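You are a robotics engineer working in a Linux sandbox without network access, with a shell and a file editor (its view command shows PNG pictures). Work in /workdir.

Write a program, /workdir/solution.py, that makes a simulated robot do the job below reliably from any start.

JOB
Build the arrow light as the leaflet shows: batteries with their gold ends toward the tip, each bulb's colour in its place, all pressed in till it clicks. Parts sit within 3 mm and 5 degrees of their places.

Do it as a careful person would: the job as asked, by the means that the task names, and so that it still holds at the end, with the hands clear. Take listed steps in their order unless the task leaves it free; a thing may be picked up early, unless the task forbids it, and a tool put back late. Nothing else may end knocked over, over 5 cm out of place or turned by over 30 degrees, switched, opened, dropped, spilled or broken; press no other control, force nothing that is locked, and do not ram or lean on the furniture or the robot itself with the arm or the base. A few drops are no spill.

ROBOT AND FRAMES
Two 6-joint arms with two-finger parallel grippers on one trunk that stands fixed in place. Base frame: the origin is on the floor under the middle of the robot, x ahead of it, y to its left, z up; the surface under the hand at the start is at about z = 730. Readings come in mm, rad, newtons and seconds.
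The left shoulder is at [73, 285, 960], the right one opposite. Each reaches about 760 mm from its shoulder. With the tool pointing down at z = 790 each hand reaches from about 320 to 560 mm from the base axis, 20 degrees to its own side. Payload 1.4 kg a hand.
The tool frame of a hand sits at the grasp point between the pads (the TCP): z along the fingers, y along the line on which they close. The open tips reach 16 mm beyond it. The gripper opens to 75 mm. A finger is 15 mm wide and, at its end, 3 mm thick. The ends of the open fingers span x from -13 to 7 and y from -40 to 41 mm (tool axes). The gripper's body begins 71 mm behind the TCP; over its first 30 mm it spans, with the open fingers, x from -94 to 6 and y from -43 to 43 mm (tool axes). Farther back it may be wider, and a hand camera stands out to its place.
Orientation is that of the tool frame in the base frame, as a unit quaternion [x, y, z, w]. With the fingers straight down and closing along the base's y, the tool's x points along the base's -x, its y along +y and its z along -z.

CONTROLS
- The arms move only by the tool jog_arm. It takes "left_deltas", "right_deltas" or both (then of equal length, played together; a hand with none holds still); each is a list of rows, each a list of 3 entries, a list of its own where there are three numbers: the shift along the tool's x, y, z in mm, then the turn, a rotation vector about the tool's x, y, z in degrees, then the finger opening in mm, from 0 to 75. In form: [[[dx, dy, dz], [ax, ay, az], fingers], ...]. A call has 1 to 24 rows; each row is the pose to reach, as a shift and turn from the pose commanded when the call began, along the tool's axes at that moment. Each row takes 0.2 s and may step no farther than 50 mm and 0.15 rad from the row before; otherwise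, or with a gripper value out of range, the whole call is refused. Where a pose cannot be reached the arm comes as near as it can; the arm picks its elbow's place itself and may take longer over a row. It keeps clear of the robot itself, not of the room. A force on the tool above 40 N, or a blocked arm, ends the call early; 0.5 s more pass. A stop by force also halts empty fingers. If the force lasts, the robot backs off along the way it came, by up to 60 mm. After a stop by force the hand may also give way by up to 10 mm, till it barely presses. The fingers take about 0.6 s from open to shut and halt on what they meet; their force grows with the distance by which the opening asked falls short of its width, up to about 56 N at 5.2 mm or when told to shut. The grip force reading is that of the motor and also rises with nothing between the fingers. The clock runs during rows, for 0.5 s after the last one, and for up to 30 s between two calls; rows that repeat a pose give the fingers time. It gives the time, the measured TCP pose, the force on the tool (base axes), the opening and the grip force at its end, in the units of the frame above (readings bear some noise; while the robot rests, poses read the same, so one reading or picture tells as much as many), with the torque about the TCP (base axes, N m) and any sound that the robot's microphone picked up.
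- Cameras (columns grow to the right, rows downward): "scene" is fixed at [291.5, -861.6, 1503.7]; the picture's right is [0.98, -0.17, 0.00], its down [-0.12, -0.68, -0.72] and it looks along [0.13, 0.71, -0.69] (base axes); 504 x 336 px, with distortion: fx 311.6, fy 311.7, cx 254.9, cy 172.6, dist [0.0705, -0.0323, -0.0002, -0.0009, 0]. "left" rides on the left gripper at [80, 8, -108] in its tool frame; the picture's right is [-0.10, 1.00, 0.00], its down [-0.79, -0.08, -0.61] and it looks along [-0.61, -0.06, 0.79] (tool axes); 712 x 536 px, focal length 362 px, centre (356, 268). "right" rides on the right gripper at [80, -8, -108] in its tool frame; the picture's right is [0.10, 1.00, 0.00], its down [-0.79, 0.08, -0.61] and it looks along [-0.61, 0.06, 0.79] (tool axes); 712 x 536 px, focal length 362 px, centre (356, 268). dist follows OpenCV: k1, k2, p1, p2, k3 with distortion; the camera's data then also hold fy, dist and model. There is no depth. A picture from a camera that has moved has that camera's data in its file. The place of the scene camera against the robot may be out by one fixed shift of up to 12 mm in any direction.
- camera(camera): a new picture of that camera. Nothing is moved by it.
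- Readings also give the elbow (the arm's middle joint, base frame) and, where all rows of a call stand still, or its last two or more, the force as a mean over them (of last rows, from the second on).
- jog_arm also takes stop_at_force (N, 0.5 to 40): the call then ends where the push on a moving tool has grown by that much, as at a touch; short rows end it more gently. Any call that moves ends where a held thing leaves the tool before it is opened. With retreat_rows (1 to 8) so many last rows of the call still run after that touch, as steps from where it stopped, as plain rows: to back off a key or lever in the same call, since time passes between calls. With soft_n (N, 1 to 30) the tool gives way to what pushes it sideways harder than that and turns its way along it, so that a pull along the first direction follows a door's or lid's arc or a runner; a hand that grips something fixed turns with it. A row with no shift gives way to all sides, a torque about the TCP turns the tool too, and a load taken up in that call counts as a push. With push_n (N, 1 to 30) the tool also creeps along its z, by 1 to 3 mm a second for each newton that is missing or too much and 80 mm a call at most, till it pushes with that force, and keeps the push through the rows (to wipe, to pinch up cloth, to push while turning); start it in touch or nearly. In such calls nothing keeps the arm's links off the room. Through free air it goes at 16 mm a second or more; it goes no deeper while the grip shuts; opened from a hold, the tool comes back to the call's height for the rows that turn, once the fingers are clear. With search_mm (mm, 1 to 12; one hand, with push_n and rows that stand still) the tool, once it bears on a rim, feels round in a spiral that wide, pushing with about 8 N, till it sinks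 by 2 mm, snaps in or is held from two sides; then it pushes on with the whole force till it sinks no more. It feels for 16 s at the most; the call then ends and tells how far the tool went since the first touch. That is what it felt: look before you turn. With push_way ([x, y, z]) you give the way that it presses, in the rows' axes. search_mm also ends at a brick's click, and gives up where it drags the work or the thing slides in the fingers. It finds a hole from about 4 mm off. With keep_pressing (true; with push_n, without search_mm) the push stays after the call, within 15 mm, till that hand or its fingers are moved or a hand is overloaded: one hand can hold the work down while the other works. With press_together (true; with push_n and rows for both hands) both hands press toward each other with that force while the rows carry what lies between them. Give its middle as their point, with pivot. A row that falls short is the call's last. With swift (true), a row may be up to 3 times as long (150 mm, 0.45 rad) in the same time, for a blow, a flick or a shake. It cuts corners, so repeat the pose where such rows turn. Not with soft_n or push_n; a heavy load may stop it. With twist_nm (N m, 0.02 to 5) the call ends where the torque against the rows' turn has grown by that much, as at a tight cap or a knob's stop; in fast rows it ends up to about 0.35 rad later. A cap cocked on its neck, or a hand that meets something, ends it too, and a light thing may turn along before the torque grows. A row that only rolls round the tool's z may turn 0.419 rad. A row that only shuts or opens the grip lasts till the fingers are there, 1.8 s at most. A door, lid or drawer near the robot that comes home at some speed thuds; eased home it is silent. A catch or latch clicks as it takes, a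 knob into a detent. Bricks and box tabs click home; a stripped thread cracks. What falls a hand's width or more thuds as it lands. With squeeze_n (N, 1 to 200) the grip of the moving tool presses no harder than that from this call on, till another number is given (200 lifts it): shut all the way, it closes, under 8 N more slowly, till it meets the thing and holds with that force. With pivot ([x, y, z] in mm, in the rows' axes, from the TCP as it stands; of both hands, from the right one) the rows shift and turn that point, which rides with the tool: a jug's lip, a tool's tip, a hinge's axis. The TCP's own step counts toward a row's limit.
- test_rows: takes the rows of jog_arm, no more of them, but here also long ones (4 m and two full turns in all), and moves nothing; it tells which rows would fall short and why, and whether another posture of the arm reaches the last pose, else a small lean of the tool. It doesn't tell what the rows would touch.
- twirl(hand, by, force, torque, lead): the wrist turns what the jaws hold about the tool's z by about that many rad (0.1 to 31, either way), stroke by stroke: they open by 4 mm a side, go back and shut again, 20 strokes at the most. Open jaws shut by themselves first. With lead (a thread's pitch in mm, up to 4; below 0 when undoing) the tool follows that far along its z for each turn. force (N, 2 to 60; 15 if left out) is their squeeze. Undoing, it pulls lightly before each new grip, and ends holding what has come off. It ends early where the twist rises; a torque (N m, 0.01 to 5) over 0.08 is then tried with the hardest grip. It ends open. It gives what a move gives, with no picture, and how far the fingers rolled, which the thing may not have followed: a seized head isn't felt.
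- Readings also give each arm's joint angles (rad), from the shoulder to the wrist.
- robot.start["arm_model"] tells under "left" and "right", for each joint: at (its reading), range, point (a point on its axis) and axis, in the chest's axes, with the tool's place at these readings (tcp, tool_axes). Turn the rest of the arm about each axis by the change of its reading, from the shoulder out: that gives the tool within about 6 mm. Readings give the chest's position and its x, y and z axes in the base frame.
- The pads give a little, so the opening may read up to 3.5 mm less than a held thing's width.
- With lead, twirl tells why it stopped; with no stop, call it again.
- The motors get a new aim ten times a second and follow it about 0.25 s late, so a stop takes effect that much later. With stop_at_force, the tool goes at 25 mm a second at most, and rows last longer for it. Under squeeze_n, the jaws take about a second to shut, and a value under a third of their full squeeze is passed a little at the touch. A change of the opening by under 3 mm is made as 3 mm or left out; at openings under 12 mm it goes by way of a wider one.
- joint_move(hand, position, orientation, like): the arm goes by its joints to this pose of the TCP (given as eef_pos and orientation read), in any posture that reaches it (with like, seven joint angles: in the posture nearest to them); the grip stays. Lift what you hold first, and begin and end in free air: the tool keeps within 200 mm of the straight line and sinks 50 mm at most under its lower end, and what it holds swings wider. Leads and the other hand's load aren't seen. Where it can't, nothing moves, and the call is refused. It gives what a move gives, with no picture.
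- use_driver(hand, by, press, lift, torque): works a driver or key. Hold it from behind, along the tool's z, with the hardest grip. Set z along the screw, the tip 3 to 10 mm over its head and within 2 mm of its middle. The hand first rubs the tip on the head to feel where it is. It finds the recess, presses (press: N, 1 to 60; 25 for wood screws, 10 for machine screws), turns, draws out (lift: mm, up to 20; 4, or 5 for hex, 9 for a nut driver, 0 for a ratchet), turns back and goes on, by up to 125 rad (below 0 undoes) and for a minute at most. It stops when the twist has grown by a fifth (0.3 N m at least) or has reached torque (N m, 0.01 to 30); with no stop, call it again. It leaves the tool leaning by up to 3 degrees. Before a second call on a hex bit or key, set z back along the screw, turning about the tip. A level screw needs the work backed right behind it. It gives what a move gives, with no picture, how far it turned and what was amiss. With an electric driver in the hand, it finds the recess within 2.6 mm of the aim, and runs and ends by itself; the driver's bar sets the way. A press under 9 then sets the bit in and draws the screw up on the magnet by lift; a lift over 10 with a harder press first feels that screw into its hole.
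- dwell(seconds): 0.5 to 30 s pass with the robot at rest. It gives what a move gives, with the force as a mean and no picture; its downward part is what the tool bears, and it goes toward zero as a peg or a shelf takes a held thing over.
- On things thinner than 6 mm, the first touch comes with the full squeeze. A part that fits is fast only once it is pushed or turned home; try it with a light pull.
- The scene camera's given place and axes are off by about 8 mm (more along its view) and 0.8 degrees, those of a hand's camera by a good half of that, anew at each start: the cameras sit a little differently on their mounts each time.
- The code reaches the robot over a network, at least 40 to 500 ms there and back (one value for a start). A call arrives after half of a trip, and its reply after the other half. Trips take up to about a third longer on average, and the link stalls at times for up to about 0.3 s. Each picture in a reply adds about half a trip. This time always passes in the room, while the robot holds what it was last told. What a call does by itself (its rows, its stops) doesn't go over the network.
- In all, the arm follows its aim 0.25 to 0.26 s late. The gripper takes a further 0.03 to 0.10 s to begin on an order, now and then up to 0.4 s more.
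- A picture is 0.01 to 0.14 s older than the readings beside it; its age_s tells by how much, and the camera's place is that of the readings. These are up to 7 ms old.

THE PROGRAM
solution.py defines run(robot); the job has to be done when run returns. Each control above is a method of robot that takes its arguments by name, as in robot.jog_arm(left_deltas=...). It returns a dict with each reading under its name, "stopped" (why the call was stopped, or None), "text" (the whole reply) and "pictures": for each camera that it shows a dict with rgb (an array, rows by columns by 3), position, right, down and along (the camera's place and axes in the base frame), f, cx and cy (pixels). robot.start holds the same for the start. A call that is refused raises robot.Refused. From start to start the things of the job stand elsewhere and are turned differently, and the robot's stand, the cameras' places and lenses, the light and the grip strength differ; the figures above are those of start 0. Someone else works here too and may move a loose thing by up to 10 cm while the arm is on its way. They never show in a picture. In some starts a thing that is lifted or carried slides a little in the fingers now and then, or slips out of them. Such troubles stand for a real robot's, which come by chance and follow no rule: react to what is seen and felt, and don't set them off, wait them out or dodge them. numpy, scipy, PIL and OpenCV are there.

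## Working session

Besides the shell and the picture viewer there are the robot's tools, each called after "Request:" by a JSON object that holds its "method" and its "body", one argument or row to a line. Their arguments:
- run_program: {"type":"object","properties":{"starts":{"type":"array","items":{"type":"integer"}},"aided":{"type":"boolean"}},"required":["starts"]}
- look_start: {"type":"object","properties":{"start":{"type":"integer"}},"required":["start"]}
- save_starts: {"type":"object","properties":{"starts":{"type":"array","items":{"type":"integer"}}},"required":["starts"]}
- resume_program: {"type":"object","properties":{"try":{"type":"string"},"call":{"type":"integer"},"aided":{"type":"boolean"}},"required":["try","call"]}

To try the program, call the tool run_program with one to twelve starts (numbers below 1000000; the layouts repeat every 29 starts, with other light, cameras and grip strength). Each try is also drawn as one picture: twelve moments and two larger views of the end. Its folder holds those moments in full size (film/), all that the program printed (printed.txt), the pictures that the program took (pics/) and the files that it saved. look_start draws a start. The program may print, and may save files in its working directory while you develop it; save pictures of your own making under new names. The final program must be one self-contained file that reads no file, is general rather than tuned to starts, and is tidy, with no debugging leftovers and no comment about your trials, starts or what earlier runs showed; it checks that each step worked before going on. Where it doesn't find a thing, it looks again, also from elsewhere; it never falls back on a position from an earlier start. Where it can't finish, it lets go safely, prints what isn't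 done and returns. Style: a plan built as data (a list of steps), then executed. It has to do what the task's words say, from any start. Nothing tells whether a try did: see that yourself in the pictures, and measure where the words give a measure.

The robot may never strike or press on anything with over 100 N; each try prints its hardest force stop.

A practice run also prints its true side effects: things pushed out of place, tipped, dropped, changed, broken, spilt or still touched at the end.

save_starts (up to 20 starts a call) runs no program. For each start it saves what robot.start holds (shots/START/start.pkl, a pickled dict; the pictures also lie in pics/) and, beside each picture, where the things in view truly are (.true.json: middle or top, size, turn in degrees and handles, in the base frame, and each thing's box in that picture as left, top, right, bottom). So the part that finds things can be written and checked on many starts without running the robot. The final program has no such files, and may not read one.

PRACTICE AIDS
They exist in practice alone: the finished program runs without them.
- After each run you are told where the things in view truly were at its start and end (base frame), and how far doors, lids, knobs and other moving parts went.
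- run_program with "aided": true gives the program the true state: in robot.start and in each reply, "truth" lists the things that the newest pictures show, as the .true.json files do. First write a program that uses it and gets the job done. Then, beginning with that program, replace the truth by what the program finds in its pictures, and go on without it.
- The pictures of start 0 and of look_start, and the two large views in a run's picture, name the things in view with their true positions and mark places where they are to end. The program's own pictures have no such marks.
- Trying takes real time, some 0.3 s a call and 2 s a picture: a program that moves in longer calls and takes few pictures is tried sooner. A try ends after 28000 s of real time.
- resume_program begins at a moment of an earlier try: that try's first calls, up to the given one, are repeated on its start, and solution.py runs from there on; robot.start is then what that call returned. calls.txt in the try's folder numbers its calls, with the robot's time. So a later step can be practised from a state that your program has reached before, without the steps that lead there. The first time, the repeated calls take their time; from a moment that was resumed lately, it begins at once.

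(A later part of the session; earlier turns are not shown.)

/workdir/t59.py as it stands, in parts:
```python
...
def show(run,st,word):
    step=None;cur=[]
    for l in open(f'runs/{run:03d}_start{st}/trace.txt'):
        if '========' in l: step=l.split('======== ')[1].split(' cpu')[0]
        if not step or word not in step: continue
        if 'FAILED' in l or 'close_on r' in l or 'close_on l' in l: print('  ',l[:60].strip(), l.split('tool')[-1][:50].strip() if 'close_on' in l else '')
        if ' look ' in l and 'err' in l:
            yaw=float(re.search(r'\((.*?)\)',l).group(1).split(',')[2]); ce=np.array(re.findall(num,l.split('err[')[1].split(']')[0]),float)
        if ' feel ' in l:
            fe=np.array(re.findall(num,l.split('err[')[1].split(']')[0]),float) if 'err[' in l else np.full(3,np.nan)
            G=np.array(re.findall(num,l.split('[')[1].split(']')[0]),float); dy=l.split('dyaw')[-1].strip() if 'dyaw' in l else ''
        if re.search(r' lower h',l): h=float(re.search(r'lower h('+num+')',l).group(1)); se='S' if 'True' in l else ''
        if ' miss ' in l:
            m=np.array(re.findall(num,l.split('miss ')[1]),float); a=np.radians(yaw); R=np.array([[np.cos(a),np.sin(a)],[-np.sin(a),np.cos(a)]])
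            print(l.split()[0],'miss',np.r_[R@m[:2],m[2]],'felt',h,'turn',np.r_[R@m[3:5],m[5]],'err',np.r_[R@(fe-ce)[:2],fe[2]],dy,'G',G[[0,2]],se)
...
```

```bash
cd /workdir && sed -i "s/if not step or word not in step: continue/if not step or not step.split(' ',1)[1].startswith(word): continue/" t59.py && python3 t59.py 33 3 face 36 53 face 33 1 face 33 0 "blue bulb at the neck" 34 16 "red bulb at the tail" | cut -c1-130
```

```text
['33', '3', 'face']
   180   343 close_on left face [535.2 353.5 751.4] ax[-0.09, [483.  370.3 774.5] lean0 roll0 yaw-95 cost 1.4 h
199 miss [1.1 2.2 9.4] felt 10.3 turn [ 0.5 -0.4  0.3] err [0.  0.  0.5] 0.1 G [-10.6  23.8] 
201 miss [1.9 1.4 9.8] felt 10.2 turn [ 0.5 -0.5  0. ] err [ 0.3  0.1 -0.1] -0.1 G [-10.6  23.7] 
203 miss [-1.6 -0.5  9.3] felt 9.7 turn [0.8 0.1 0.3] err [0.  0.6 0. ] 0.1 G [-10.7  23.9] 
205 miss [-0.5 -0.7  8.8] felt 9.3 turn [ 0.7 -0.2 -0.2] err [-0.2  0.6  0.7] -0.4 G [-10.6  23.8] 
207 miss [ 0.5 -1.   9. ] felt 10.2 turn [ 0.7  0.2 -0.2] err [-0.2 -0.3  0. ] -0.4 G [-10.6  23.7] 
211 miss [ 0.6 -2.4 11.2] felt 10.0 turn [3.4 0.1 0. ] err [-0.4 -0.   0.4] -0.2 G [-10.8  22.9] S
224 miss [1.4 3.4 9.2] felt 10.4 turn [0.6 0.4 0.1] err [ 0.2 -0.1  0.1] 0.0 G [-10.6  23.7] 
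226 miss [-1.7 -0.7  9.1] felt 9.7 turn [ 1.  -0.   0.4] err [-0.   0.2  0. ] 0.2 G [-10.7  23.8] 
228 miss [-1.4 -0.9  9.2] felt 10.4 turn [ 0.7  0.8 -0.1] err [0.2 0.2 0.2] -0.3 G [-10.7  23.8] 
230 miss [ 3.4 -2.   9.1] felt 10.8 turn [ 0.6  0.4 -0.4] err [-0.5  0.   0. ] 0.4 G [-10.6  23.6] 
232 miss [-1.9 -0.9  9.4] felt 9.9 turn [ 0.4  0.6 -0.4] err [-0.1  0.3  0.1] -0.5 G [-10.7  23.7] 
236 miss [3.3 5.  8.5] felt 9.7 turn [-0.1  0.6  0.7] err [-0.5 -0.1  0.8] -0.5 G [-10.1  23.6] S
249 miss [1.  1.5 9.2] felt 10.1 turn [0.5 0.5 0.2] err [-0.5  0.4  0.1] 0.1 G [-9.9 23.7] 
251 miss [0.7 0.5 9.1] felt 10.1 turn [0.4 0.4 0.4] err [-0.  -0.1  1. ] 0.3 G [-9.9 23.7] 
253 miss [-0.7  0.7  9.2] felt 10.1 turn [ 0.3  0.4 -0.1] err [-0.  -0.1  0.2] -0.2 G [-10.   23.7] 
256 miss [ 0.1 -0.7  1.4] felt 1.9 turn [0.2 0.2 0. ] err [-0.4  0.1  0.4] -0.1 G [-10.   24.1] 
['36', '53', 'face']
   203   408 close_on left face [471.1 265.3 751.4] ax[0.02, - [524.9 257.6 773.5] lean10 roll0 yaw91 cost 2.7 h
224 miss [-1.1 -2.9  8.3] felt 8.0 turn [-0.6 -0.3  0.4] err [ 0.3 -0.1 -0.7] 0.1 G [-6.6 22.7] 
226 miss [0.2 1.7 9.5] felt 9.4 turn [-0.6  0.2 -0.2] err [-0.  -0.4  0.3] -0.4 G [-6.5 22.6] 
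228 miss [-1.3 -0.9 10.1] felt 10.8 turn [-0.5 -0.1 -0.2] err [-0.1 -0.2  0.7] 0.5 G [-6.5 22.7] 
230 miss [ 0.2 -1.5  9.9] felt 11.2 turn [-0.6  0.1  0.3] err [-0.2  0.   0.9] 0.1 G [-6.5 22.8] 
232 miss [ 1.   0.9 10.1] felt 10.8 turn [-0.6  0.1 -0.3] err [0.5 0.1 1. ] -0.4 G [-6.4 22.7] 
236 miss [ 2.8  1.3 12.5] felt 10.9 turn [-2.3  1.6  1.2] err [-0.2  0.   1.5] 0.1 G [-6.2 22.6] S
252 miss [-1.8 -1.9  8.6] felt 8.6 turn [-0.6  0.1  0.4] err [-0.7  0.  -0.4] 0.1 G [-6.3 22.8] 
254 miss [-0.2 -1.6 10.4] felt 9.9 turn [-0.6  0.2  0.2] err [-0.1 -0.4  0.9] -0.1 G [-6.3 22.9] 
256 miss [-1.3 -0.6  9. ] felt 11.5 turn [-0.4  0.3 -0.1] err [ 0.2 -0.1  0.2] 0.5 G [-6.2 22.8] 
258 miss [2.2 0.9 9.5] felt 10.1 turn [-0.4  0.3 -0.3] err [ 0.4 -0.3  0.4] -0.5 G [-6.2 22.9] 
260 miss [-1.5 -0.3 10.6] felt 11.1 turn [-0.7  0.2  0.2] err [ 0.5 -0.2  1.3] -0.1 G [-6.2 22.9] 
265 miss [-1.  -0.3  0. ] felt 2.6 turn [ 0.4 -0.   0. ] err [0.5 0.1 0.2] -0.2 G [-5.7 22.7] S
['33', '1', 'face']
   204   435 close_on left face [517.6 298.  750.9] ax[-0.07, [465.  313.4 774.1] lean0 roll0 yaw-94 cost 1.3 h
221 miss [0.1 5.  8.8] felt 10.0 turn [0.6 0.2 0.1] err [ 0.5 -0.7 -0.3] -0.1 G [-12.9  23.6] 
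223 miss [-0.8  0.7  9. ] felt 9.7 turn [0.5 0.3 0.2] err [0.  0.  0.8] -0.1 G [-12.9  23.7] 
225 miss [-1.  -0.5  9.2] felt 9.8 turn [ 0.7  0.5 -0. ] err [-0.3  0.1  0.1] -0.4 G [-12.9  23.6] 
227 miss [1.3 0.  9. ] felt 10.5 turn [0.5 0.3 0. ] err [ 0.  -0.1 -0. ] -0.3 G [-12.8  23.4] 
229 miss [-0.9 -0.9  9.2] felt 9.7 turn [1.  0.3 0.1] err [-0.2 -0.2  0.1] -0.3 G [-12.9  23.3] 
233 miss [ 1.6 -0.9 10.9] felt 8.9 turn [2.8 0.  0.1] err [ 0.1 -0.1  1. ] -0.3 G [-12.2  23.2] S
246 miss [-0.4  2.7  8.9] felt 10.1 turn [0.4 0.4 0.1] err [-0.1 -0.3  0.9] -0.3 G [-12.3  23.7] 
248 miss [ 1.3 -0.5  9.2] felt 9.9 turn [0.5 0.2 0.1] err [-0.1 -0.7  0.1] -0.4 G [-12.1  23.5] 
250 miss [-0.3  1.5  9.2] felt 9.5 turn [0.8 0.4 0.1] err [-0.1 -0.   0.1] -0.3 G [-12.2  23.5] 
252 miss [-0.3 -1.6  9. ] felt 9.7 turn [ 0.6  0.3 -0.1] err [-0.3 -0.3 -0. ] -0.6 G [-12.1  23.4] 
255 miss [ 0.6 -0.2  1.5] felt 1.8 turn [0.3 0.1 0. ] err [-0.7 -0.2  0.4] -0.2 G [-12.1  23.8] 
['33', '0', 'blue bulb at the neck']
   755  1657 close_on right blue [ 594.3 -402.   753. ] ax[-0. [ 590.  -403.7  759.8] lean20 roll0 yaw22 cost 2.
   779  1712 close_on right blue [ 279.  -298.3  742.1] ax[-0. [ 278.6 -300.2  748.1] lean-36 roll0 yaw-101 cost
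798 miss [-0.3  0.8 13.7] felt 13.7 turn [ 0.1 -0.4  0. ] err [-1.  -2.4  0.1]  G [-3.   2.3] 
800 miss [ 3.1  1.  14.1] felt 15.5 turn [ 0.3 -1.5  0. ] err [ 0.  -2.1  0.4]  G [-3.1  2.5] 
802 miss [-1.9 -0.2 13.7] felt 15.5 turn [-0.1 -0.9  0. ] err [-0.6 -2.7  0.1]  G [-3.3  2.7] 
804 miss [-3.  -0.9 13.9] felt 15.9 turn [-0.2 -0.9  0. ] err [-0.5 -2.   0.4]  G [-3.2  2.5] 
806 miss [-3.1 -0.6 13.9] felt 15.9 turn [-0.1 -0.6  0. ] err [-0.5 -1.6  0.4]  G [-3.1  2.5] 
810 miss [-2.7 -2.6 13.9] felt 14.9 turn [-6.2  5.2  0. ] err [-1.1 -2.6  0.2]  G [-3.2  2.8] S
817 miss [-2.   0.2 13.6] felt 13.2 turn [0.1 0.7 0. ] err [-0.8 -2.3  0. ]  G [-3.1  2.4] 
819 miss [-1.   0.6 13.6] felt 14.5 turn [0.  0.5 0. ] err [-0.1 -1.8  0.1]  G [-3.1  2.4] 
821 miss [-2.9 -0.4 13.8] felt 15.4 turn [-0.2  1.2  0. ] err [-0.5 -1.6  0.2]  G [-3.2  2.6] 
823 miss [ 1.6  0.4 13.9] felt 15.1 turn [-0.   0.4  0. ] err [-0.5 -1.8  0.3]  G [-3.1  2.5] 
825 miss [ 4.3  0.5 14.2] felt 15.4 turn [ 0.  -0.3  0. ] err [-0.3 -1.6 -0.4]  G [-3.   2.4] 
829 miss [-2.1 -2.5 13.3] felt 15.1 turn [-4.   0.5  0. ] err [-0.7 -2.1  0.8]  G [-3.3  2.7] S
838 miss [ 4.7  1.  14. ] felt 14.3 turn [ 0.3 -1.9  0. ] err [-0.9 -2.7 -0.6]  G [-3.1  2.4] 
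840 miss [-1.9  0.9 14. ] felt 15.5 turn [ 0.3 -0.7  0. ] err [ 0.2 -2.5  0.4]  G [-3.2  2.6] 
842 miss [-5.9 -0.9 14.2] felt 16.3 turn [0.1 0.6 0. ] err [ 0.  -2.3 -0.3]  G [-3.4  2.8] 
849 miss [-0.5  0.8 13.6] felt 13.5 turn [0.  0.2 0. ] err [-0.6 -1.7 -0.1]  G [-3.1  2.5] 
851 miss [-0.2  0.3 13.4] felt 14.3 turn [-0.1 -0.4  0. ] err [-0.6 -2.5 -0.2]  G [-3.3  2.7] 
855 miss [-5.6 -6.8 14.2] felt 16.2 turn [-5.8  1.5  0. ] err [-0.6 -2.  -0.4]  G [-3.5  3.2] S
   859  1934 FAILED the blue does not go in ['attempt:2333', ' 
   878  1975 close_on right blue [ 281.4 -281.   741.6] ax[-0. [ 281.2 -282.9  747.6] lean-36 roll0 yaw-96 cost
903 miss [-0.  -1.5  0.4] felt 1.1 turn [ 0.6 -0.1  0. ] err [-0.5 -0.5 -0.1]  G [-1.4  3.3] 
['34', '16', 'red bulb at the tail']
   386   725 close_on right red [ 492.4 -232.   752.4] ax[-0.9 [ 490.8 -233.2  758.4] lean0 roll0 yaw36 cost 2.0
   405   762 close_on right red [ 291.3 -210.7  742.5] ax[0.08 [ 291.4 -212.7  750.5] lean-28 roll0 yaw-85 cost
420 miss [8.  5.4 1.2] felt -0.3 turn [  9.4 -13.    0. ] err [ 1.6  2.5 -0.2]  G [-2.1  7.6] 
425 miss [-0.3 -0.6 11.8] felt 13.9 turn [-0.9  5.2  0. ] err [ 2.3  1.  -1.7]  G [-1.4  7.4] 
427 miss [-0.7 -0.1 11.6] felt 13.7 turn [-1.   6.4  0. ] err [ 2.4  1.6 -2. ]  G [-1.6  7.7] 
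429 miss [-1.1 -0.  11.6] felt 13.5 turn [-1.5  7.7  0. ] err [ 2.3  1.7 -2.1]  G [-1.7  7.9] 
431 miss [-1.   0.2 11.5] felt 13.2 turn [-1.6  8.1  0. ] err [ 1.7  1.3 -2.2]  G [-1.7  8. ] 
438 miss [5.9 2.9 3.8] felt 2.9 turn [4.2 1.5 0. ] err [ 1.4  1.3 -1.8]  G [-1.   7.3] S
443 miss [-2.3  7.4 13.2] felt 13.9 turn [10.7  2.9  0. ] err [ 1.5  4.8 -0.7]  G [-2.4  8.4] 
448 miss [ 2.3 -2.2 12.4] felt 14.3 turn [-0.5  1.2  0. ] err [ 0.8  3.9 -2.1]  G [-2.5  8.4] 
450 miss [ 3.1 -3.9 11.2] felt 13.3 turn [-0.5 -0.6  0. ] err [ 1.9  4.1 -1.4]  G [-2.7  8.6] 
452 miss [-0.5  6.1 12.5] felt 13.2 turn [ 0.8 -2.2  0. ] err [ 2.1  3.5 -1.2]  G [-2.6  8.4] 
457 miss [ 0.1 -1.7 11.9] felt 13.2 turn [-0.4  2.9  0. ] err [ 2.2  3.9 -1.6]  G [-2.7  8.6] 
462 miss [-4.  -2.5  8.3] felt 7.9 turn [ 0.9 11.   0. ] err [ 1.   5.  -1.7]  G [-3.   8.7] S
   478   912 FAILED the red bulb at the tail is not in its pla 
   487   922 close_on right red [257.2  27.9 783.9] ax[0.87, 0 [259.1  25.8 795.2] lean-20 roll9 yaw-3 cost 10.2
   509   959 close_on right red [ 249.9 -167.9  742.1] ax[0.52 [ 250.9 -169.5  748.2] lean-36 roll0 yaw-57 cost
521 miss [ 3.5  1.5 -0.4] felt -0.0 turn [ 3.3 -4.9  0. ] err [ 0.5  1.  -1. ]  G [-1.5  7. ] 
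```

```bash
cd /workdir; ls; wc -l src/*.py; cat b.sh; cat cfg.py; cat ed.py
```

```text
__pycache__
an.py
an1.py
an2.py
b.sh
ba0.py
ba1.py
ba2.py
bad.pkl
cal0.pkl
cal0.py
cal1.py
cal2.py
cal9.pkl
cfg.py
dv.py
e.py
e1.py
e40.py
e41.py
e42.py
e43.py
e44.py
ed.py
ex.py
exp1.py
exp2.py
exp3.py
exp4.py
exp5.py
exp6.py
exp7.py
fing0.py
fing1.py
fing2.py
ih.npy
jl.py
lay.py
mk.py
pf.py
pics
pk.py
rs.py
runs
shots
sight.pkl
sm.py
solution.py
src
src_old3
src_old4
src_old5
src_old6
src_old7
src_old8
src_old9
start0
t0.py
t1.py
t10.py
t11.py
t12.py
t13.py
t14.py
t15.py
t16.py
t17.py
t18.py
t19.py
t2.py
t20.py
t3.py
t30.py
t31.py
t32.py
t33.py
t34.py
t35.py
t36.py
t37.py
t38.py
t39.py
t4.py
t40.py
t41.py
t42.py
t43.py
t44.py
t45.py
t46.py
t47.py
t48.py
t49.py
t5.py
t50.py
t51.py
t52.py
t53.py
t54.py
t55.py
t56.py
t57.pkl
t57.py
t58.py
t59.py
t6.py
t7.py
t8.py
t9.py
tr.sh
truth.py
up.py
v
work.pkl
   247 src/arm.py
   135 src/cal.py
   114 src/dev.py
   757 src/job.py
   139 src/kin.py
   253 src/parts.py
   231 src/plan.py
   178 src/see.py
   122 src/shapes.py
   309 src/vis.py
  2485 total
#!/bin/bash
cd /workdir; for f in kin vis shapes cal arm see parts plan job; do [ -f src/$f.py ] && { cat src/$f.py; echo; echo; }; done > solution.py
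cat src/dev.py $@ >> solution.py; python3 -m py_compile solution.py
last=99
def sub(f,a,b,n=1):
    f='/workdir/src/'+f+'.py';s=open(f).read(); assert s.count(a)>=1,(f,a); assert n==0 or s.count(a)==n,(f,a,s.count(a)); open(f,'w').write(s.replace(a,b))
def cut(f,a,b,new):
    f='/workdir/src/'+f+'.py';s=open(f).read(); assert s.count(a)==1,(f,a,s.count(a)); i=s.index(a); j=s.index(b,i+1); open(f,'w').write(s[:i]+new+s[j:])
```

```bash
cd /workdir; cat src/job.py
```

```text
# ---------------------------------------------------------------- the plan

Step = namedtuple('Step', 'name kind seat')
Step.__doc__ = """One thing to do. seat is the part's pose in the case once it is pressed in."""


def bulb(colour, where, u, v):
    return Step(f'{colour} bulb {where}', colour, pose(p=(u, v, 59.5)))


PLAN = [
    Step('case', 'case', None),
    Step('battery at the tail', 'battery', pose(ry(90), (*CRADLES[0], 21))),
    Step('battery in the middle', 'battery', pose(ry(90), (*CRADLES[1], 21))),
    Step('face', 'face', pose(p=(0, 0, CASE_RIM))),
    Step('knob', 'knob', pose(p=(*SHAFT, 48))),
    Step('plaque', 'plaque', pose(p=(-64.5, 0, 45))),
    bulb('red', 'at the tail', -114.5, -33),
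    bulb('red', 'at the neck', -14.5, 33),
    bulb('red', 'on the wing', 49.5, -52),
    bulb('yellow', 'right of the plaque', -64.5, -33),
    bulb('yellow', 'left of the plaque', -64.5, 33),
    bulb('yellow', 'at the tip', 105.5, 0),
    bulb('blue', 'at the tail', -114.5, 33),
    bulb('blue', 'at the neck', -14.5, -33),
    bulb('blue', 'on the wing', 49.5, 52)]

Fitting = namedtuple('Fitting', 'hands hover entry rest tip span top straddle force presses', defaults=(0, 0, 0, 0))
Fitting.__doc__ = """How a kind of part goes in. hover, entry and rest are heights over its seat: for a last look, where it meets
its place, and where it lies till pressed. It meets its place tip below its middle and up to span beside it.
The fingers press on it top above its middle, straddle apart, at first with no more than force, and at most presses times."""
FITTINGS = {
    'battery': Fitting(('right', 'left'), 50, 14, 6, 0, 25, 5.7, 8, 20, 2),
    'face': Fitting(('left',), 40, 8, 0, 0, 100),
    'knob': Fitting(('left', 'right'), 38, 10.5, 1, 10, 0, 10, 4, 30, 5),
    'plaque': Fitting(('right', 'left'), 35, 8, 1, 7, 35, 7, 12, 30, 4),
    **{kind: Fitting(('right', 'left'), 37, 15, 1, 32.5, 0, 14.3, 4, 30, 5) for kind in COLOUR_CHANNEL}}
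FORCES = (6, 11, 16, 20, 24, 27, 30, 33, 36, 39, 43)
WEIGHTS = {'case': 7.4, 'face': 2.6}
CARRY_HEIGHTS = {'case': 92, 'face': 78}
USUAL_GRIPS = {'battery': pose(ry(-90), (PAD_MIDDLE, 0, 10)), 'knob': pose(ry(180), (PAD_MIDDLE, 0, 9)),
               'plaque': pose(ry(180), (PAD_MIDDLE, 0, 10)), **{kind: pose(ry(224), (PAD_MIDDLE, 0, 7)) for kind in COLOUR_CHANNEL}}
SURROUNDINGS = np.vstack([ring(r, 0, 12) for r in (4, 25, 48, 85)])
SURROUNDINGS_WEIGHT = np.repeat([9, 9, 3, .3], 12)
FINGERTIPS, FLEX = np.array([1., 0, 15.5]), .27
ROUNDS = {  # where each hand looks first: place, distance and turn of the hand
    'left': [(400, 430, 400, -30), (520, 330, 330, 60), (560, 120, 400, -60), (450, 0, 380, 0)],
    'right': [(380, -480, 400, 30), (500, -300, 330, 90), (640, -250, 400, 0), (480, -280, 330, -90), (540, -60, 400, 60), (380, -100, 400, 0)]}
Held = namedtuple('Held', 'part hold G')


def pressings(step, C):
    """The tool's poses, with their costs, from which the fingertips press the step's part into the case at C."""
    fitting = FITTINGS[step.kind]
    yaw, lean = combinations(range(0, 360, 180 if step.kind == 'battery' else 15), (0, -10, 10, 20))
    top = (C @ step.seat)[:3, 3] + (fitting.rest + fitting.top) * UP
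    return pinned(C[:3, :3] @ down(yaw, lean), FINGERTIPS, top), (lean / 10) ** 2


def arrow(C, steps):
    """The case at C with the steps' parts in it, as (blocks, pose)."""
    closed = any(step.kind == 'face' for step in steps)
    return [((CLOSED if closed else LARGE['case'][0]).blocks, C)] + [
        (SHAPES[step.kind].blocks, C @ step.seat) for step in steps if step.kind in LYING]


def cover(steps):
    """The case with the steps' parts in it, as a shape that hides what is behind it."""
    shape = closed_shape() if PLAN[3] in steps else case_shape()
    for blocks, seat in arrow(np.eye(4), steps)[1:]:
        X = apply(seat, np.vstack(blocks))
        shape.prism(oblong(seat[:2, 3], *np.ptp(X[:, :2], axis=0) / 2), X[:, 2].min(), X[:, 2].max())
    return shape


def working_poses():
    """For all putting in and pressing: the hands that may do it, the tool's poses in the case's frame, and their costs."""
    home, found = pose(p=(400, 0, TABLE)), []
    for i, step in enumerate(PLAN):
        if step.kind in LYING:
            ground, fitting = Ground(arrow(home, PLAN[:i])), FITTINGS[step.kind]
            G, flips = USUAL_GRIPS[step.kind], (0, 180) if step.kind in ('battery', 'plaque') else (0,)
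            inserts = [placings(step.kind, raised(home @ step.seat, fitting.rest), pose(rz(flip) @ G[:3, :3], G[:3, 3])) for flip in flips]
            for (tools, cost), opening, hands in ((map(np.concatenate, zip(*inserts)), HOLDS[step.kind][0].width + 7, fitting.hands[:1]),
                                                  (pressings(step, home), fitting.straddle, fitting.hands)):
                room = np.array([ground.room(X) for X in apply(tools, hand_points(opening))])
                cost = np.where(room < 0, np.inf, cost + 6 / np.maximum(room, 1))
                good = np.flatnonzero(cost < cost.min() + 3)
                good = good[::len(good) // 30 + 1]
                found.append((hands, inv(home) @ tools[good], cost[good] - cost.min()))
    return found


# ---------------------------------------------------------------- doing the job

class Job:
    """Knows where everything is, and works through the steps."""

    def __init__(self, robot):
        self.sight = Sight()
        self.cal = self.sight.cal
        self.arms = {hand: Arm(robot, hand, self.cal) for hand in SIDE}
        self.arm, self.held, self.face_board, self.bare, self.site = self.arms['right'], None, None, None, None
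        self.loose, self.placed, self.clicked = [], [], []
        self.working_poses, self.cover = working_poses(), cover([])

    # ------------------------------------------------------------ knowing where things are

    @property
    def case(self):
        return self.cal.thing('case')

    def furniture(self, case=True):
        things = arrow(self.case, self.placed) if case and 'case' in self.cal.height else []
        things += [(LARGE['board'][0].blocks, self.cal.thing('board'))] if 'board' in self.cal.height else []
        return things + ([] if self.face_board is None else [(FACE_BOARD, self.face_board)])

    def ground(self, without=None, case=True):
        return Ground(self.furniture(case) + [(SHAPES[part.kind].blocks, part.T) for part in self.loose if part is not without])

    def use(self, hand):
        """Gives that arm, with the other one out of the way."""
        if self.arm.hand != hand:
            self.arm.travel(REST[self.arm.hand])
            self.arm = self.arms[hand]
            self.arm.sure = False
        return self.arm

    def look(self):
        """Takes a picture, and follows the case and the bulb board in it."""
        view = self.sight.view(self.arm.hand, self.arm.picture())
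        rest, behind_face = view.without(self.fitted()), self.held is not None and self.held.part.kind == 'face'
        if behind_face:
            rest.mask &= cv2.dilate(view.colour('teal').astype(np.uint8), np.ones((5, 5), np.uint8)) == 0
        elif self.held:
            rest = rest.without([(self.blocks(self.held.part.kind), view.tool @ self.held.G)])
        for name in ('case', 'board'):
            self.sight.track(rest, name, 35 if self.held and name == 'case' else 70)
        self.sight.aim(view)
        if 'case' in self.cal.height and not behind_face:
            view.cover = self.cover, inv(self.case) @ view.camera
        return view

    def fitted(self):
        return arrow(self.case, self.placed)[1:] if self.placed else []

    @staticmethod
    def blocks(kind):
        return (LARGE['case'][0] if kind == 'case' else SHAPES[kind]).blocks

    def look_at(self, target, distance, **how):
        self.arm.travel(self.arm.viewpoint(target, distance, **how))
        return self.look()

    def sweep(self, hands):
        """Views of the table from all the places that the hands can look from."""
        for (distance, spin), hand in itertools.product(((330, 0), (260, 60), (280, -60)), hands):
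            for x, y in [(330, 60), (520, 60), (660, 200), (500, 260), (330, 260), (230, 350), (380, 480), (560, 480)]:
                try:
                    self.use(hand)
                    yield self.look_at((x, y * SIDE[hand], TABLE), distance, spin=spin * SIDE[hand])
                except Failed:
                    continue

    def note_parts(self, view, around=None):
        """Brings the list of loose parts up to date from the view, or its part round a place; gives those that it shows."""
        def wanted(X, radius=110):
            return around is None or np.linalg.norm((X - around)[:2]) < radius

        def in_full_view(part):
            return view.distance(part.place) < 340 and view.free(view.sees(part.place + ring(20, 0, 6))).all()

        view = view.without(self.fitted())
        found = find_parts(view, {step.kind for step in PLAN[1:] if step not in self.placed}, Ground(self.furniture()), wanted)
        gone = [old for old in self.loose if any(old.overlaps(new) and in_full_view(new) for new in found)
                or (around is not None and wanted(old.place, 85) and in_full_view(old))]
        self.loose = distinct(found + [old for old in self.loose if old not in gone])
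        return [part for part in found if part in self.loose]

    def survey(self):
        """Looks over the table with both hands, which also calibrates them."""
        views = []
        for hand, names in (('left', ('face', 'case')), ('right', ('board', 'case'))):
            arm, shots = self.use(hand), []
            for x, y, distance, spin in ROUNDS[hand]:
                arm.travel(arm.viewpoint((x, y, TABLE), distance, spin))
                shots.append(arm.picture())
            views += self.sight.survey(hand, shots, names)
        if 'face' in self.cal.height:
            self.face_board = raised(self.cal.thing('face'), TABLE - self.cal.height['face'])
        self.bare = bare_table(views)
        for view in views:
            self.note_parts(view)

    def find_case(self):
        """Looks at the case, wherever it is now."""
        if 'case' in self.cal.height:
            for distance, spin in ((290, None), (380, 45), (380, -45)):
                if 'case' in self.look_at(self.case[:3, 3] + 30 * UP, distance, spin=spin).found:
                    return
        if not any('case' in view.found for view in self.sweep([self.arm.hand] if self.held else ['right', 'left'])):
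            raise Lost('the case is not to be seen')

    def find(self, kind):
        """A loose part of that kind, just seen from close by."""
        hands = FITTINGS[kind].hands
        views = self.sweep(hands)
        while True:
            known = [part for part in self.loose if part.kind == kind]
            if known:
                part = min(known, key=lambda p: (len(p.snags), -p.score))
                away = {hand: np.linalg.norm(part.place[:2] - [60, 300 * SIDE[hand]]) for hand in hands}
                self.use(hands[0] if away[hands[0]] < 560 else min(hands, key=away.get))
                if part := self.inspect(part):
                    return part
            elif view := next(views, None):
                self.note_parts(view)
            else:
                raise Lost(f'no {kind} is to be seen')

    def inspect(self, part):
        """The part as seen from close by, or None if it is not there."""
        self.loose.remove(part)
        unlike = None
        for distance in (320, 380) if part.kind == 'face' else (215, 260):
            view = self.look_at(part.place, distance, unlike=unlike)
            same = [new for new in self.note_parts(view, part.place) if new.kind == part.kind]
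            if same:
                new = min(same, key=lambda p: np.linalg.norm(p.place - part.place))
                new.snags = part.snags
                return new
            unlike = unit(part.place - view.camera[:3, 3])
        return None

    # ------------------------------------------------------------ taking, carrying and letting go

    def close_on(self, part, grasp):
        """Goes down on the part from above, grips it and checks the grip."""
        arm, hold = self.arm, grasp.hold
        dip = max(0, TABLE + 1 - lowest(grasp.tool, hold.opening))
        arm.reach(backed(raised(grasp.tool, dip), 24), 8)
        arm.reach(raised(grasp.tool, dip), 5)
        if self.height_over(grasp.tool) > 6.5 + dip:
            raise Failed(f'the fingers did not get down round the {part.kind}')
        if dip > .5:
            arm.move(raised(grasp.tool, -1.5), 3)
        arm.grip(0)
        self.held = Held(part, hold, pinched(part.kind, hold, inv(arm.pose) @ part.T))
        self.check_grip()
        G = self.held.G
        arm.bear([apply(G, block) for block in self.blocks(part.kind)], WEIGHTS.get(part.kind, 0), apply(G, (-12, 0, 0)))
        self.loose = [other for other in self.loose if other is not part]
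        arm.move(raised(grasp.tool, 45), 6)

    def gripping(self):
        width = self.held.hold.width
        return max(width - 5, 1.2) < self.arm.width < width + 4

    def check_grip(self):
        if not self.gripping():
            raise Failed(f'the {self.held.part.kind} is not in the fingers')

    def feel(self, view):
        """Measures in the view how the part sits in the fingers."""
        self.check_grip()
        part, hold, G = self.held
        view = view.from_tool(self.cal.mount(view.hand), self.arm.width)
        self.held = Held(part, hold, in_hand(view, part.kind, G))

    def let_go(self):
        arm = self.arm
        arm.grip(min(max(arm.width + 8, 12), 75))
        arm.bear()
        self.held = None
        arm.move(raised(arm.pose, 38), 7)

    def way_for(self, arm, kind, P, Q, G):
        """The tool's poses on a way along which the arm can carry a large thing from P to Q, or None."""
        for way in carry_ways(P, Q, TABLE + CARRY_HEIGHTS[kind]):
            if reaches_along(arm, np.concatenate([way, [Q]]) @ inv(G)):
                return way @ inv(G)
        return None

    def bring(self, tool):
        """Takes what the hand holds to that pose of the tool."""
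        arm, (part, _, G) = self.arm, self.held
        if part.kind in WEIGHTS and np.linalg.norm((arm.pose @ G - tool @ G)[:2, 3]) > 15:
            way = self.way_for(arm, part.kind, arm.pose @ G, tool @ G, G)
            if way is None:
                raise Failed(f'no way to carry the {part.kind}')
            arm.move(way[0], 8)
            if trouble := arm.follow(list(arm.joints(way))):
                raise Failed(trouble)
            arm.move(tool, 8)
            arm.sync(arm.aim)
        elif np.linalg.norm(gap(arm.pose, tool) * [50, 50, 50, 1, 1, .5]) < 25 and arm.sure:
            arm.move(tool, 8)
        else:
            arm.travel(tool)
        self.check_grip()

    def put_down(self, tool):
        """Lowers what the hand holds onto the table, and lets go."""
< truncated lines 304-468 >
...f.any_grasp(self.arm, other) and (other := self.inspect(other)):
                    return other
        part.snags.append(self.arm.pose)
        raise Failed(f'no way to take the {part.kind}')

    def pick_up(self, step, part, wary):
        """Picks the part up, or first what is in its way; tells whether the hand holds it so that it can go in."""
        arm = self.arm
        for _ in range(4):
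            grasp, direct = self.choose_grasp(step, part, wary)
            if grasp is None:
                step, part = None, self.neighbour_in_the_way(part)
                continue
            part.snags.append(grasp.tool)
            arm.opening = grasp.hold.opening
            arm.travel(backed(grasp.tool, 45))
            view, before = self.look(), part.T
            seen = refit(view, part) or best_of(find_parts(view.without(self.fitted()), [part.kind], Ground(self.furniture()),
                                                           lambda X: np.linalg.norm(X - part.place) < 60))
            if seen is None:
                raise Failed(f'the {part.kind} is not where it was')
            part.T, part.flat = seen.T, seen.flat
            tool = followed(grasp, before, part)
            if np.linalg.norm(gap(grasp.tool, tool) * [50, 50, 50, 1, 1, 1]) < 16 and arm.margin(tool) > .03:
                self.close_on(part, grasp._replace(tool=tool))
                self.feel(self.look())
                return direct
            part.snags.pop()
        raise Failed(f'no way to take the {part.kind}')

    def set_aside(self, step=None):
        """Lays the part down in the open, if possible so that the next grasp takes it to the step's place."""
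        arm, (part, hold, G) = self.arm, self.held
        if part.kind in WEIGHTS:
            self.bring(raised(part.T @ inv(G), 30))
            self.put_down(part.T @ inv(G))
            self.loose += [part] if part.kind == 'face' else []
            return
        ground, opening = self.ground(), hold.width + 8
        x, y, yaw = combinations(range(250, 431, 30), SIDE[arm.hand] * np.arange(130, 491, 40), range(0, 360, 20))
        spots = pose(rz(yaw), np.c_[x, y, np.full(len(x), TABLE)])
        crowding = (ground.heights(apply(spots, SURROUNDINGS))[-1] > TABLE) @ SURROUNDINGS_WEIGHT
        usual = (spots @ LYING[part.kind]) @ inv(USUAL_GRIPS[part.kind])
        bare = self.bare[tuple(np.round((np.c_[x, y] - GRID[0, 0]) / 5).astype(int).T)]
        cost = crowding + np.minimum(strain(arm, usual, 45), 6) + np.abs(x - 330) / 100 + np.abs(np.abs(y) - 300) / 200
        cost += np.maximum(80 - bare, 0) ** 2 / 200
        options, (tools, tilted) = [], layings(part.kind, G, opening)
        for i in np.argsort(cost)[:700]:
            P = spots[i] @ LYING[part.kind]
            if best := cheapest(feasible(arm, ground, spots[i] @ tools, tilted, opening, 45, 0), 3):
                onward = step and step.kind == part.kind and self.direct_grasp(arm, ground, step, Part(part.kind, P), 3)
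                options.append((cost[i] + best[0] + (onward.cost if onward else 30), best[1], P))
                if len(options) > 60 or sum(option[0] < 30 for option in options) > 8:
                    break
        if not options:
            raise Failed(f'nowhere to lay the {part.kind}')
        _, tool, P = cheapest(options, len(options))
        arm.travel(raised(tool, 35))
        self.feel(self.look())
        self.put_down(grounded(pinned(tool[:3, :3], self.held.G[:3, 3], P[:3, 3]), part.kind, self.held.G, opening))
        self.loose.append(Part(part.kind, P, 1000))

    def intruder(self, step):
        """A loose part that lies on the step's place, seen from close by, or None."""
        if step.kind != 'face':
            seat = apply(self.case @ step.seat, FEET[step.kind])
        else:
            seat = apply(self.case, CASE_FOOT)
        for part in list(self.loose):
            if part.kind != 'face' and np.linalg.norm((seat - part.place)[:, :2], axis=1).min() < 24 and (part := self.inspect(part)):
                return part
        return None

    def fetch(self, step):
        """Ends with the step's place free and a part for it in the hand, held so that it can go in."""
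        for k in range(5):
            part = self.intruder(step) or self.find(step.kind)
            if self.pick_up(step if part.kind == step.kind else None, part, k == 0):
                return
            self.set_aside(step)
        raise Failed(f'the {step.kind} does not lie right')

    def look_past_face(self, tool):
        """Looks at the case from beside that pose of the tool, since the face hides it from there."""
        across = unit(turn(tool[:3, :3], self.held.G[:3, 3] * [0, 1, 0]) * [1, 1, 0])
        for beside in pose(p=np.outer((95, 65, -60), across) + 25 * UP) @ tool:
            if np.isfinite(strain(self.arm, beside)) and self.way_for(self.arm, 'face', self.arm.pose @ self.held.G, beside @ self.held.G, self.held.G) is not None:
                self.bring(beside)
                if 'case' in self.look().found:
                    return
        self.find_case()

    def line_up(self, step):
        """Hovers over the part's place till case and part are seen as expected; gives the tool's pose at rest."""
        fitting, last, searched = FITTINGS[step.kind], None, step.kind == 'face'
        for looks in range(6):
            ground = self.ground()
            best = next(filter(None, (self.placing(self.arm, ground, step, self.held.G, tilt) for tilt in either_way(2.5, 5))), None)
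            if best is None:
                raise Failed(f'the {step.kind} cannot go in as it is held')
            tool = best[1]
            if last is not None and np.linalg.norm(gap(last, tool) * [40, 40, 40, 1, 1, 1]) < 8:
                return tool
            if step.kind == 'face' and looks == 0:
                self.look_past_face(raised(tool, fitting.hover))
                continue
            last = tool
            self.bring(raised(tool, fitting.hover - fitting.rest))
            view = self.look()
            self.feel(view)
            if 'case' not in view.found and not searched:
                self.find_case()
                last, searched = None, True
        raise Failed(f'the {step.kind} does not line up')

    def height_over(self, tool):
        """How far the hand is above that pose, allowing for the arm's give."""
        return self.arm.pose[2, 3] - tool[2, 3] + FLEX * max(self.arm.force[2], 0)

    def lower(self, step, tool, search):
        """Lowers the part lightly toward its rest, feeling round on a rim if told to search; gives the height that is left."""
        arm, depth = self.arm, FITTINGS[step.kind].entry - FITTINGS[step.kind].rest
        arm.descend(tool, depth + 6, depth - 7)
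        if self.height_over(tool) < depth - 3:
            arm.move(raised(tool, -2), 4)
        if search and self.height_over(tool) > depth / 2:
            arm.push(9, search_mm=5)
            arm.ease()
        self.cal.loosen('case', .3, 1)
        return self.height_over(tool)

    def miss(self, step):
        """Looks how the held part is off its place at rest: the shift of its tip, and its turn as a vector in degrees."""
        fitting, view = FITTINGS[step.kind], self.look()
        self.feel(view)
        camera = self.case @ inv(view.found['case']) if 'case' in view.found else view.camera
        P, rest = camera @ inv(self.cal.mount(view.hand)) @ self.held.G, raised(self.case @ step.seat, fitting.rest)
        tip = apply(P, -fitting.tip * UP)
        shift, sight = tip - apply(rest, -fitting.tip * UP), unit(tip - camera[:3, 3])
        if not fitting.span:  # a narrow part's distance is known better from the rim that it stands on
            shift[:2] += sight[:2] * np.clip((fitting.entry - fitting.rest - shift[2]) / sight[2], -2.5, 2.5)
        swing = onto(rest[:3, 2], P[:3, 2]) if step.kind in ROUND else P[:3, :3] @ rest[:3, :3].T
        return shift, Rot.from_matrix(swing).as_rotvec(degrees=True)

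    def put_in(self, step):
        """Puts the held part in its place and lets go. Where it lands on a rim, a look shows which way to correct."""
        arm, fitting, tool = self.arm, FITTINGS[step.kind], self.line_up(step)
        depth, clicks, blocked = fitting.entry - fitting.rest, arm.clicks, 0
        for k in range(1, 19):
            aim, search = arm.joints(tool), k % 6 == 0
            felt = self.lower(step, tool, search)
            shift, swing = self.miss(step)
            aside, tilt = np.linalg.norm(shift[:2]), np.linalg.norm(swing[:2])
            height = (felt + shift[2]) / 2 + .8 * fitting.span * np.radians(tilt)
            if arm.clicks > clicks or (height < .6 * depth and aside < 6 and tilt < 12):
                self.placed.append(step)
                self.clicked += [step] * (arm.clicks > clicks)
                self.sight.close(step.kind == 'face' or self.sight.closed)
                arm.ease()
                return self.let_go()
            blocked += felt > depth + 5
            if blocked == 3:
                break
            if search or aside > 6 or tilt > 8:
                arm.move(raised(arm.pose, 22), 5)
                tool = self.line_up(step)
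            else:
                tool, tip = arm.at(aim), apply(self.held.G, -fitting.tip * UP)
                spiral = .3 * np.sqrt(k - 1) * rz(137.5 * k)[:2, 0]
                level = (self.case @ step.seat)[2, 3] + fitting.rest - fitting.tip
                tool = pinned(rz(-swing[2]) @ tool[:3, :3], tip, [*(apply(tool, tip)[:2] - shift[:2] + spiral), level])
        arm.move(raised(arm.pose, 22), 5)
        raise Failed(f'the {step.kind} does not go in')

    def shows(self, view, step):
        """Whether the view shows the step's part in its place."""
        if step.kind == 'face':
            return 'case' in view.found
        others = [(SHAPES[other.kind].blocks, self.case @ other.seat) for other in self.placed
                  if other is not step and other.kind in COLOUR_CHANNEL]
        rest = 0 if step in self.clicked else FITTINGS[step.kind].rest
        return is_at(view.without(others), step.kind, raised(self.case @ step.seat, rest))

    def confirm(self, step):
        """Makes sure, from up to three places, that the step's part is in its place."""
        for distance, spin in ((200, None), (230, 60), (230, -60)):
            if self.shows(self.look_at((self.case @ step.seat)[:3, 3], distance + 90 * (step.kind == 'face'), spin=spin), step):
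                return
        self.disown(step)
        raise Failed(f'the {step.name} is not in its place')

    def disown(self, step):
        """Counts the step's part as loose again."""
        self.placed.remove(step)
        self.clicked = [other for other in self.clicked if other is not step]
        self.sight.close(PLAN[3] in self.placed)
        self.loose.append(Part(step.kind, raised(self.case @ step.seat, 8), 1000))

    def pressing(self, step, tried):
        """The hand and the tool's pose with which to press the step's part; the pose is unlike those tried before."""
        fitting, ground = FITTINGS[step.kind], Ground(arrow(self.case, [other for other in self.placed if other is not step]))
        tools, cost = pressings(step, self.case)
        for arm in map(self.arms.get, fitting.hands):
            extra = .5 * np.abs(arm.joints(tools) - arm.q).max(1) + shunned(tools, tried) / 4
            if best := cheapest(feasible(arm, ground, tools, cost + extra, fitting.straddle, 30, 0)):
                return arm.hand, best[1]
        raise Failed(f'no way to press the {step.kind}')

    def press_home(self, step, tried):
        """Presses on the part, harder and harder, till it clicks; gives the tool's pose."""
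        fitting, seen = FITTINGS[step.kind], False
        for _ in range(3):
            C, (hand, tool) = self.case, self.pressing(step, tried)
            arm = self.use(hand)
            arm.opening = fitting.straddle
            arm.travel(raised(tool, 30))
            view = self.look()
            if 'case' not in view.found:
                self.find_case()
            elif seen := np.linalg.norm((self.case - C)[:3, 3]) < 10:
                break
        if not seen:
            raise Failed('the case is not to be seen')
        tool, clicks = self.case @ inv(C) @ tool, arm.clicks
        if not self.shows(view, step):
            self.confirm(step)
            arm.travel(raised(tool, 30))
        arm.reach(raised(tool, 9), 5)
        arm.move(raised(tool, 1), 3)
        for force in FORCES[:np.searchsorted(FORCES, fitting.force + 5 * len(tried), 'right')]:
            if arm.press(tool, FINGERTIPS, force) or arm.clicks > clicks or not -7 < self.height_over(tool) < 6 + force / 5:
                break
        self.clicked += [step] * (arm.clicks > clicks)
        arm.ease()
        arm.move(raised(arm.pose, 30), 7)
        self.cal.loosen('case', .3, 1)
        return tool

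    # ------------------------------------------------------------ the steps

    def attempt(self, step, again):
        if step.kind == 'case':
            if not self.sight.white:
                self.survey()
            return self.place_case()
        if step not in self.placed:
            if not self.sight.closed and np.abs(apply(self.case - self.site, CASE_FOOT)).max() > 30:
                self.place_case()
            if again:
                seat = (self.case @ step.seat)[:3, 3]
                self.note_parts(self.look_at(seat, 260), seat)
            self.fetch(step)
            self.put_in(step)
        tried = []
        while step not in self.clicked and len(tried) < FITTINGS[step.kind].presses:
            tried.append(self.press_home(step, tried))
        self.confirm(step)
        if step.kind != 'face' and step not in self.clicked:
            self.disown(step)
            raise Failed(f'the {step.name} does not click')

    def do(self, step):
        """Tries the step till it has worked; tells whether it has."""
        patience, self.cover = 10, cover(self.placed)
        while patience > 0:
            try:
                self.attempt(step, patience < 10)
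                return True
            except Failed as trouble:
                print(f'{step.name}: {trouble}')
                patience -= 5 if isinstance(trouble, Lost) else 1
                self.recover()
        return False

    def finish(self):
        """Takes both hands away."""
        for arm in (self.arm, self.arms['left' if self.arm.hand == 'right' else 'right']):
            try:
                arm.sure = False
                arm.travel(REST[arm.hand])
            except Failed as trouble:
                print(f'The {arm.hand} hand did not get clear: {trouble}')


def run(robot):
    job = Job(robot)
    done = list(itertools.takewhile(job.do, PLAN))
    job.finish()
    left = [step.name for step in PLAN[len(done):]]
    print('Not done: ' + ', '.join(left) if left else 'The arrow light is built.')
```

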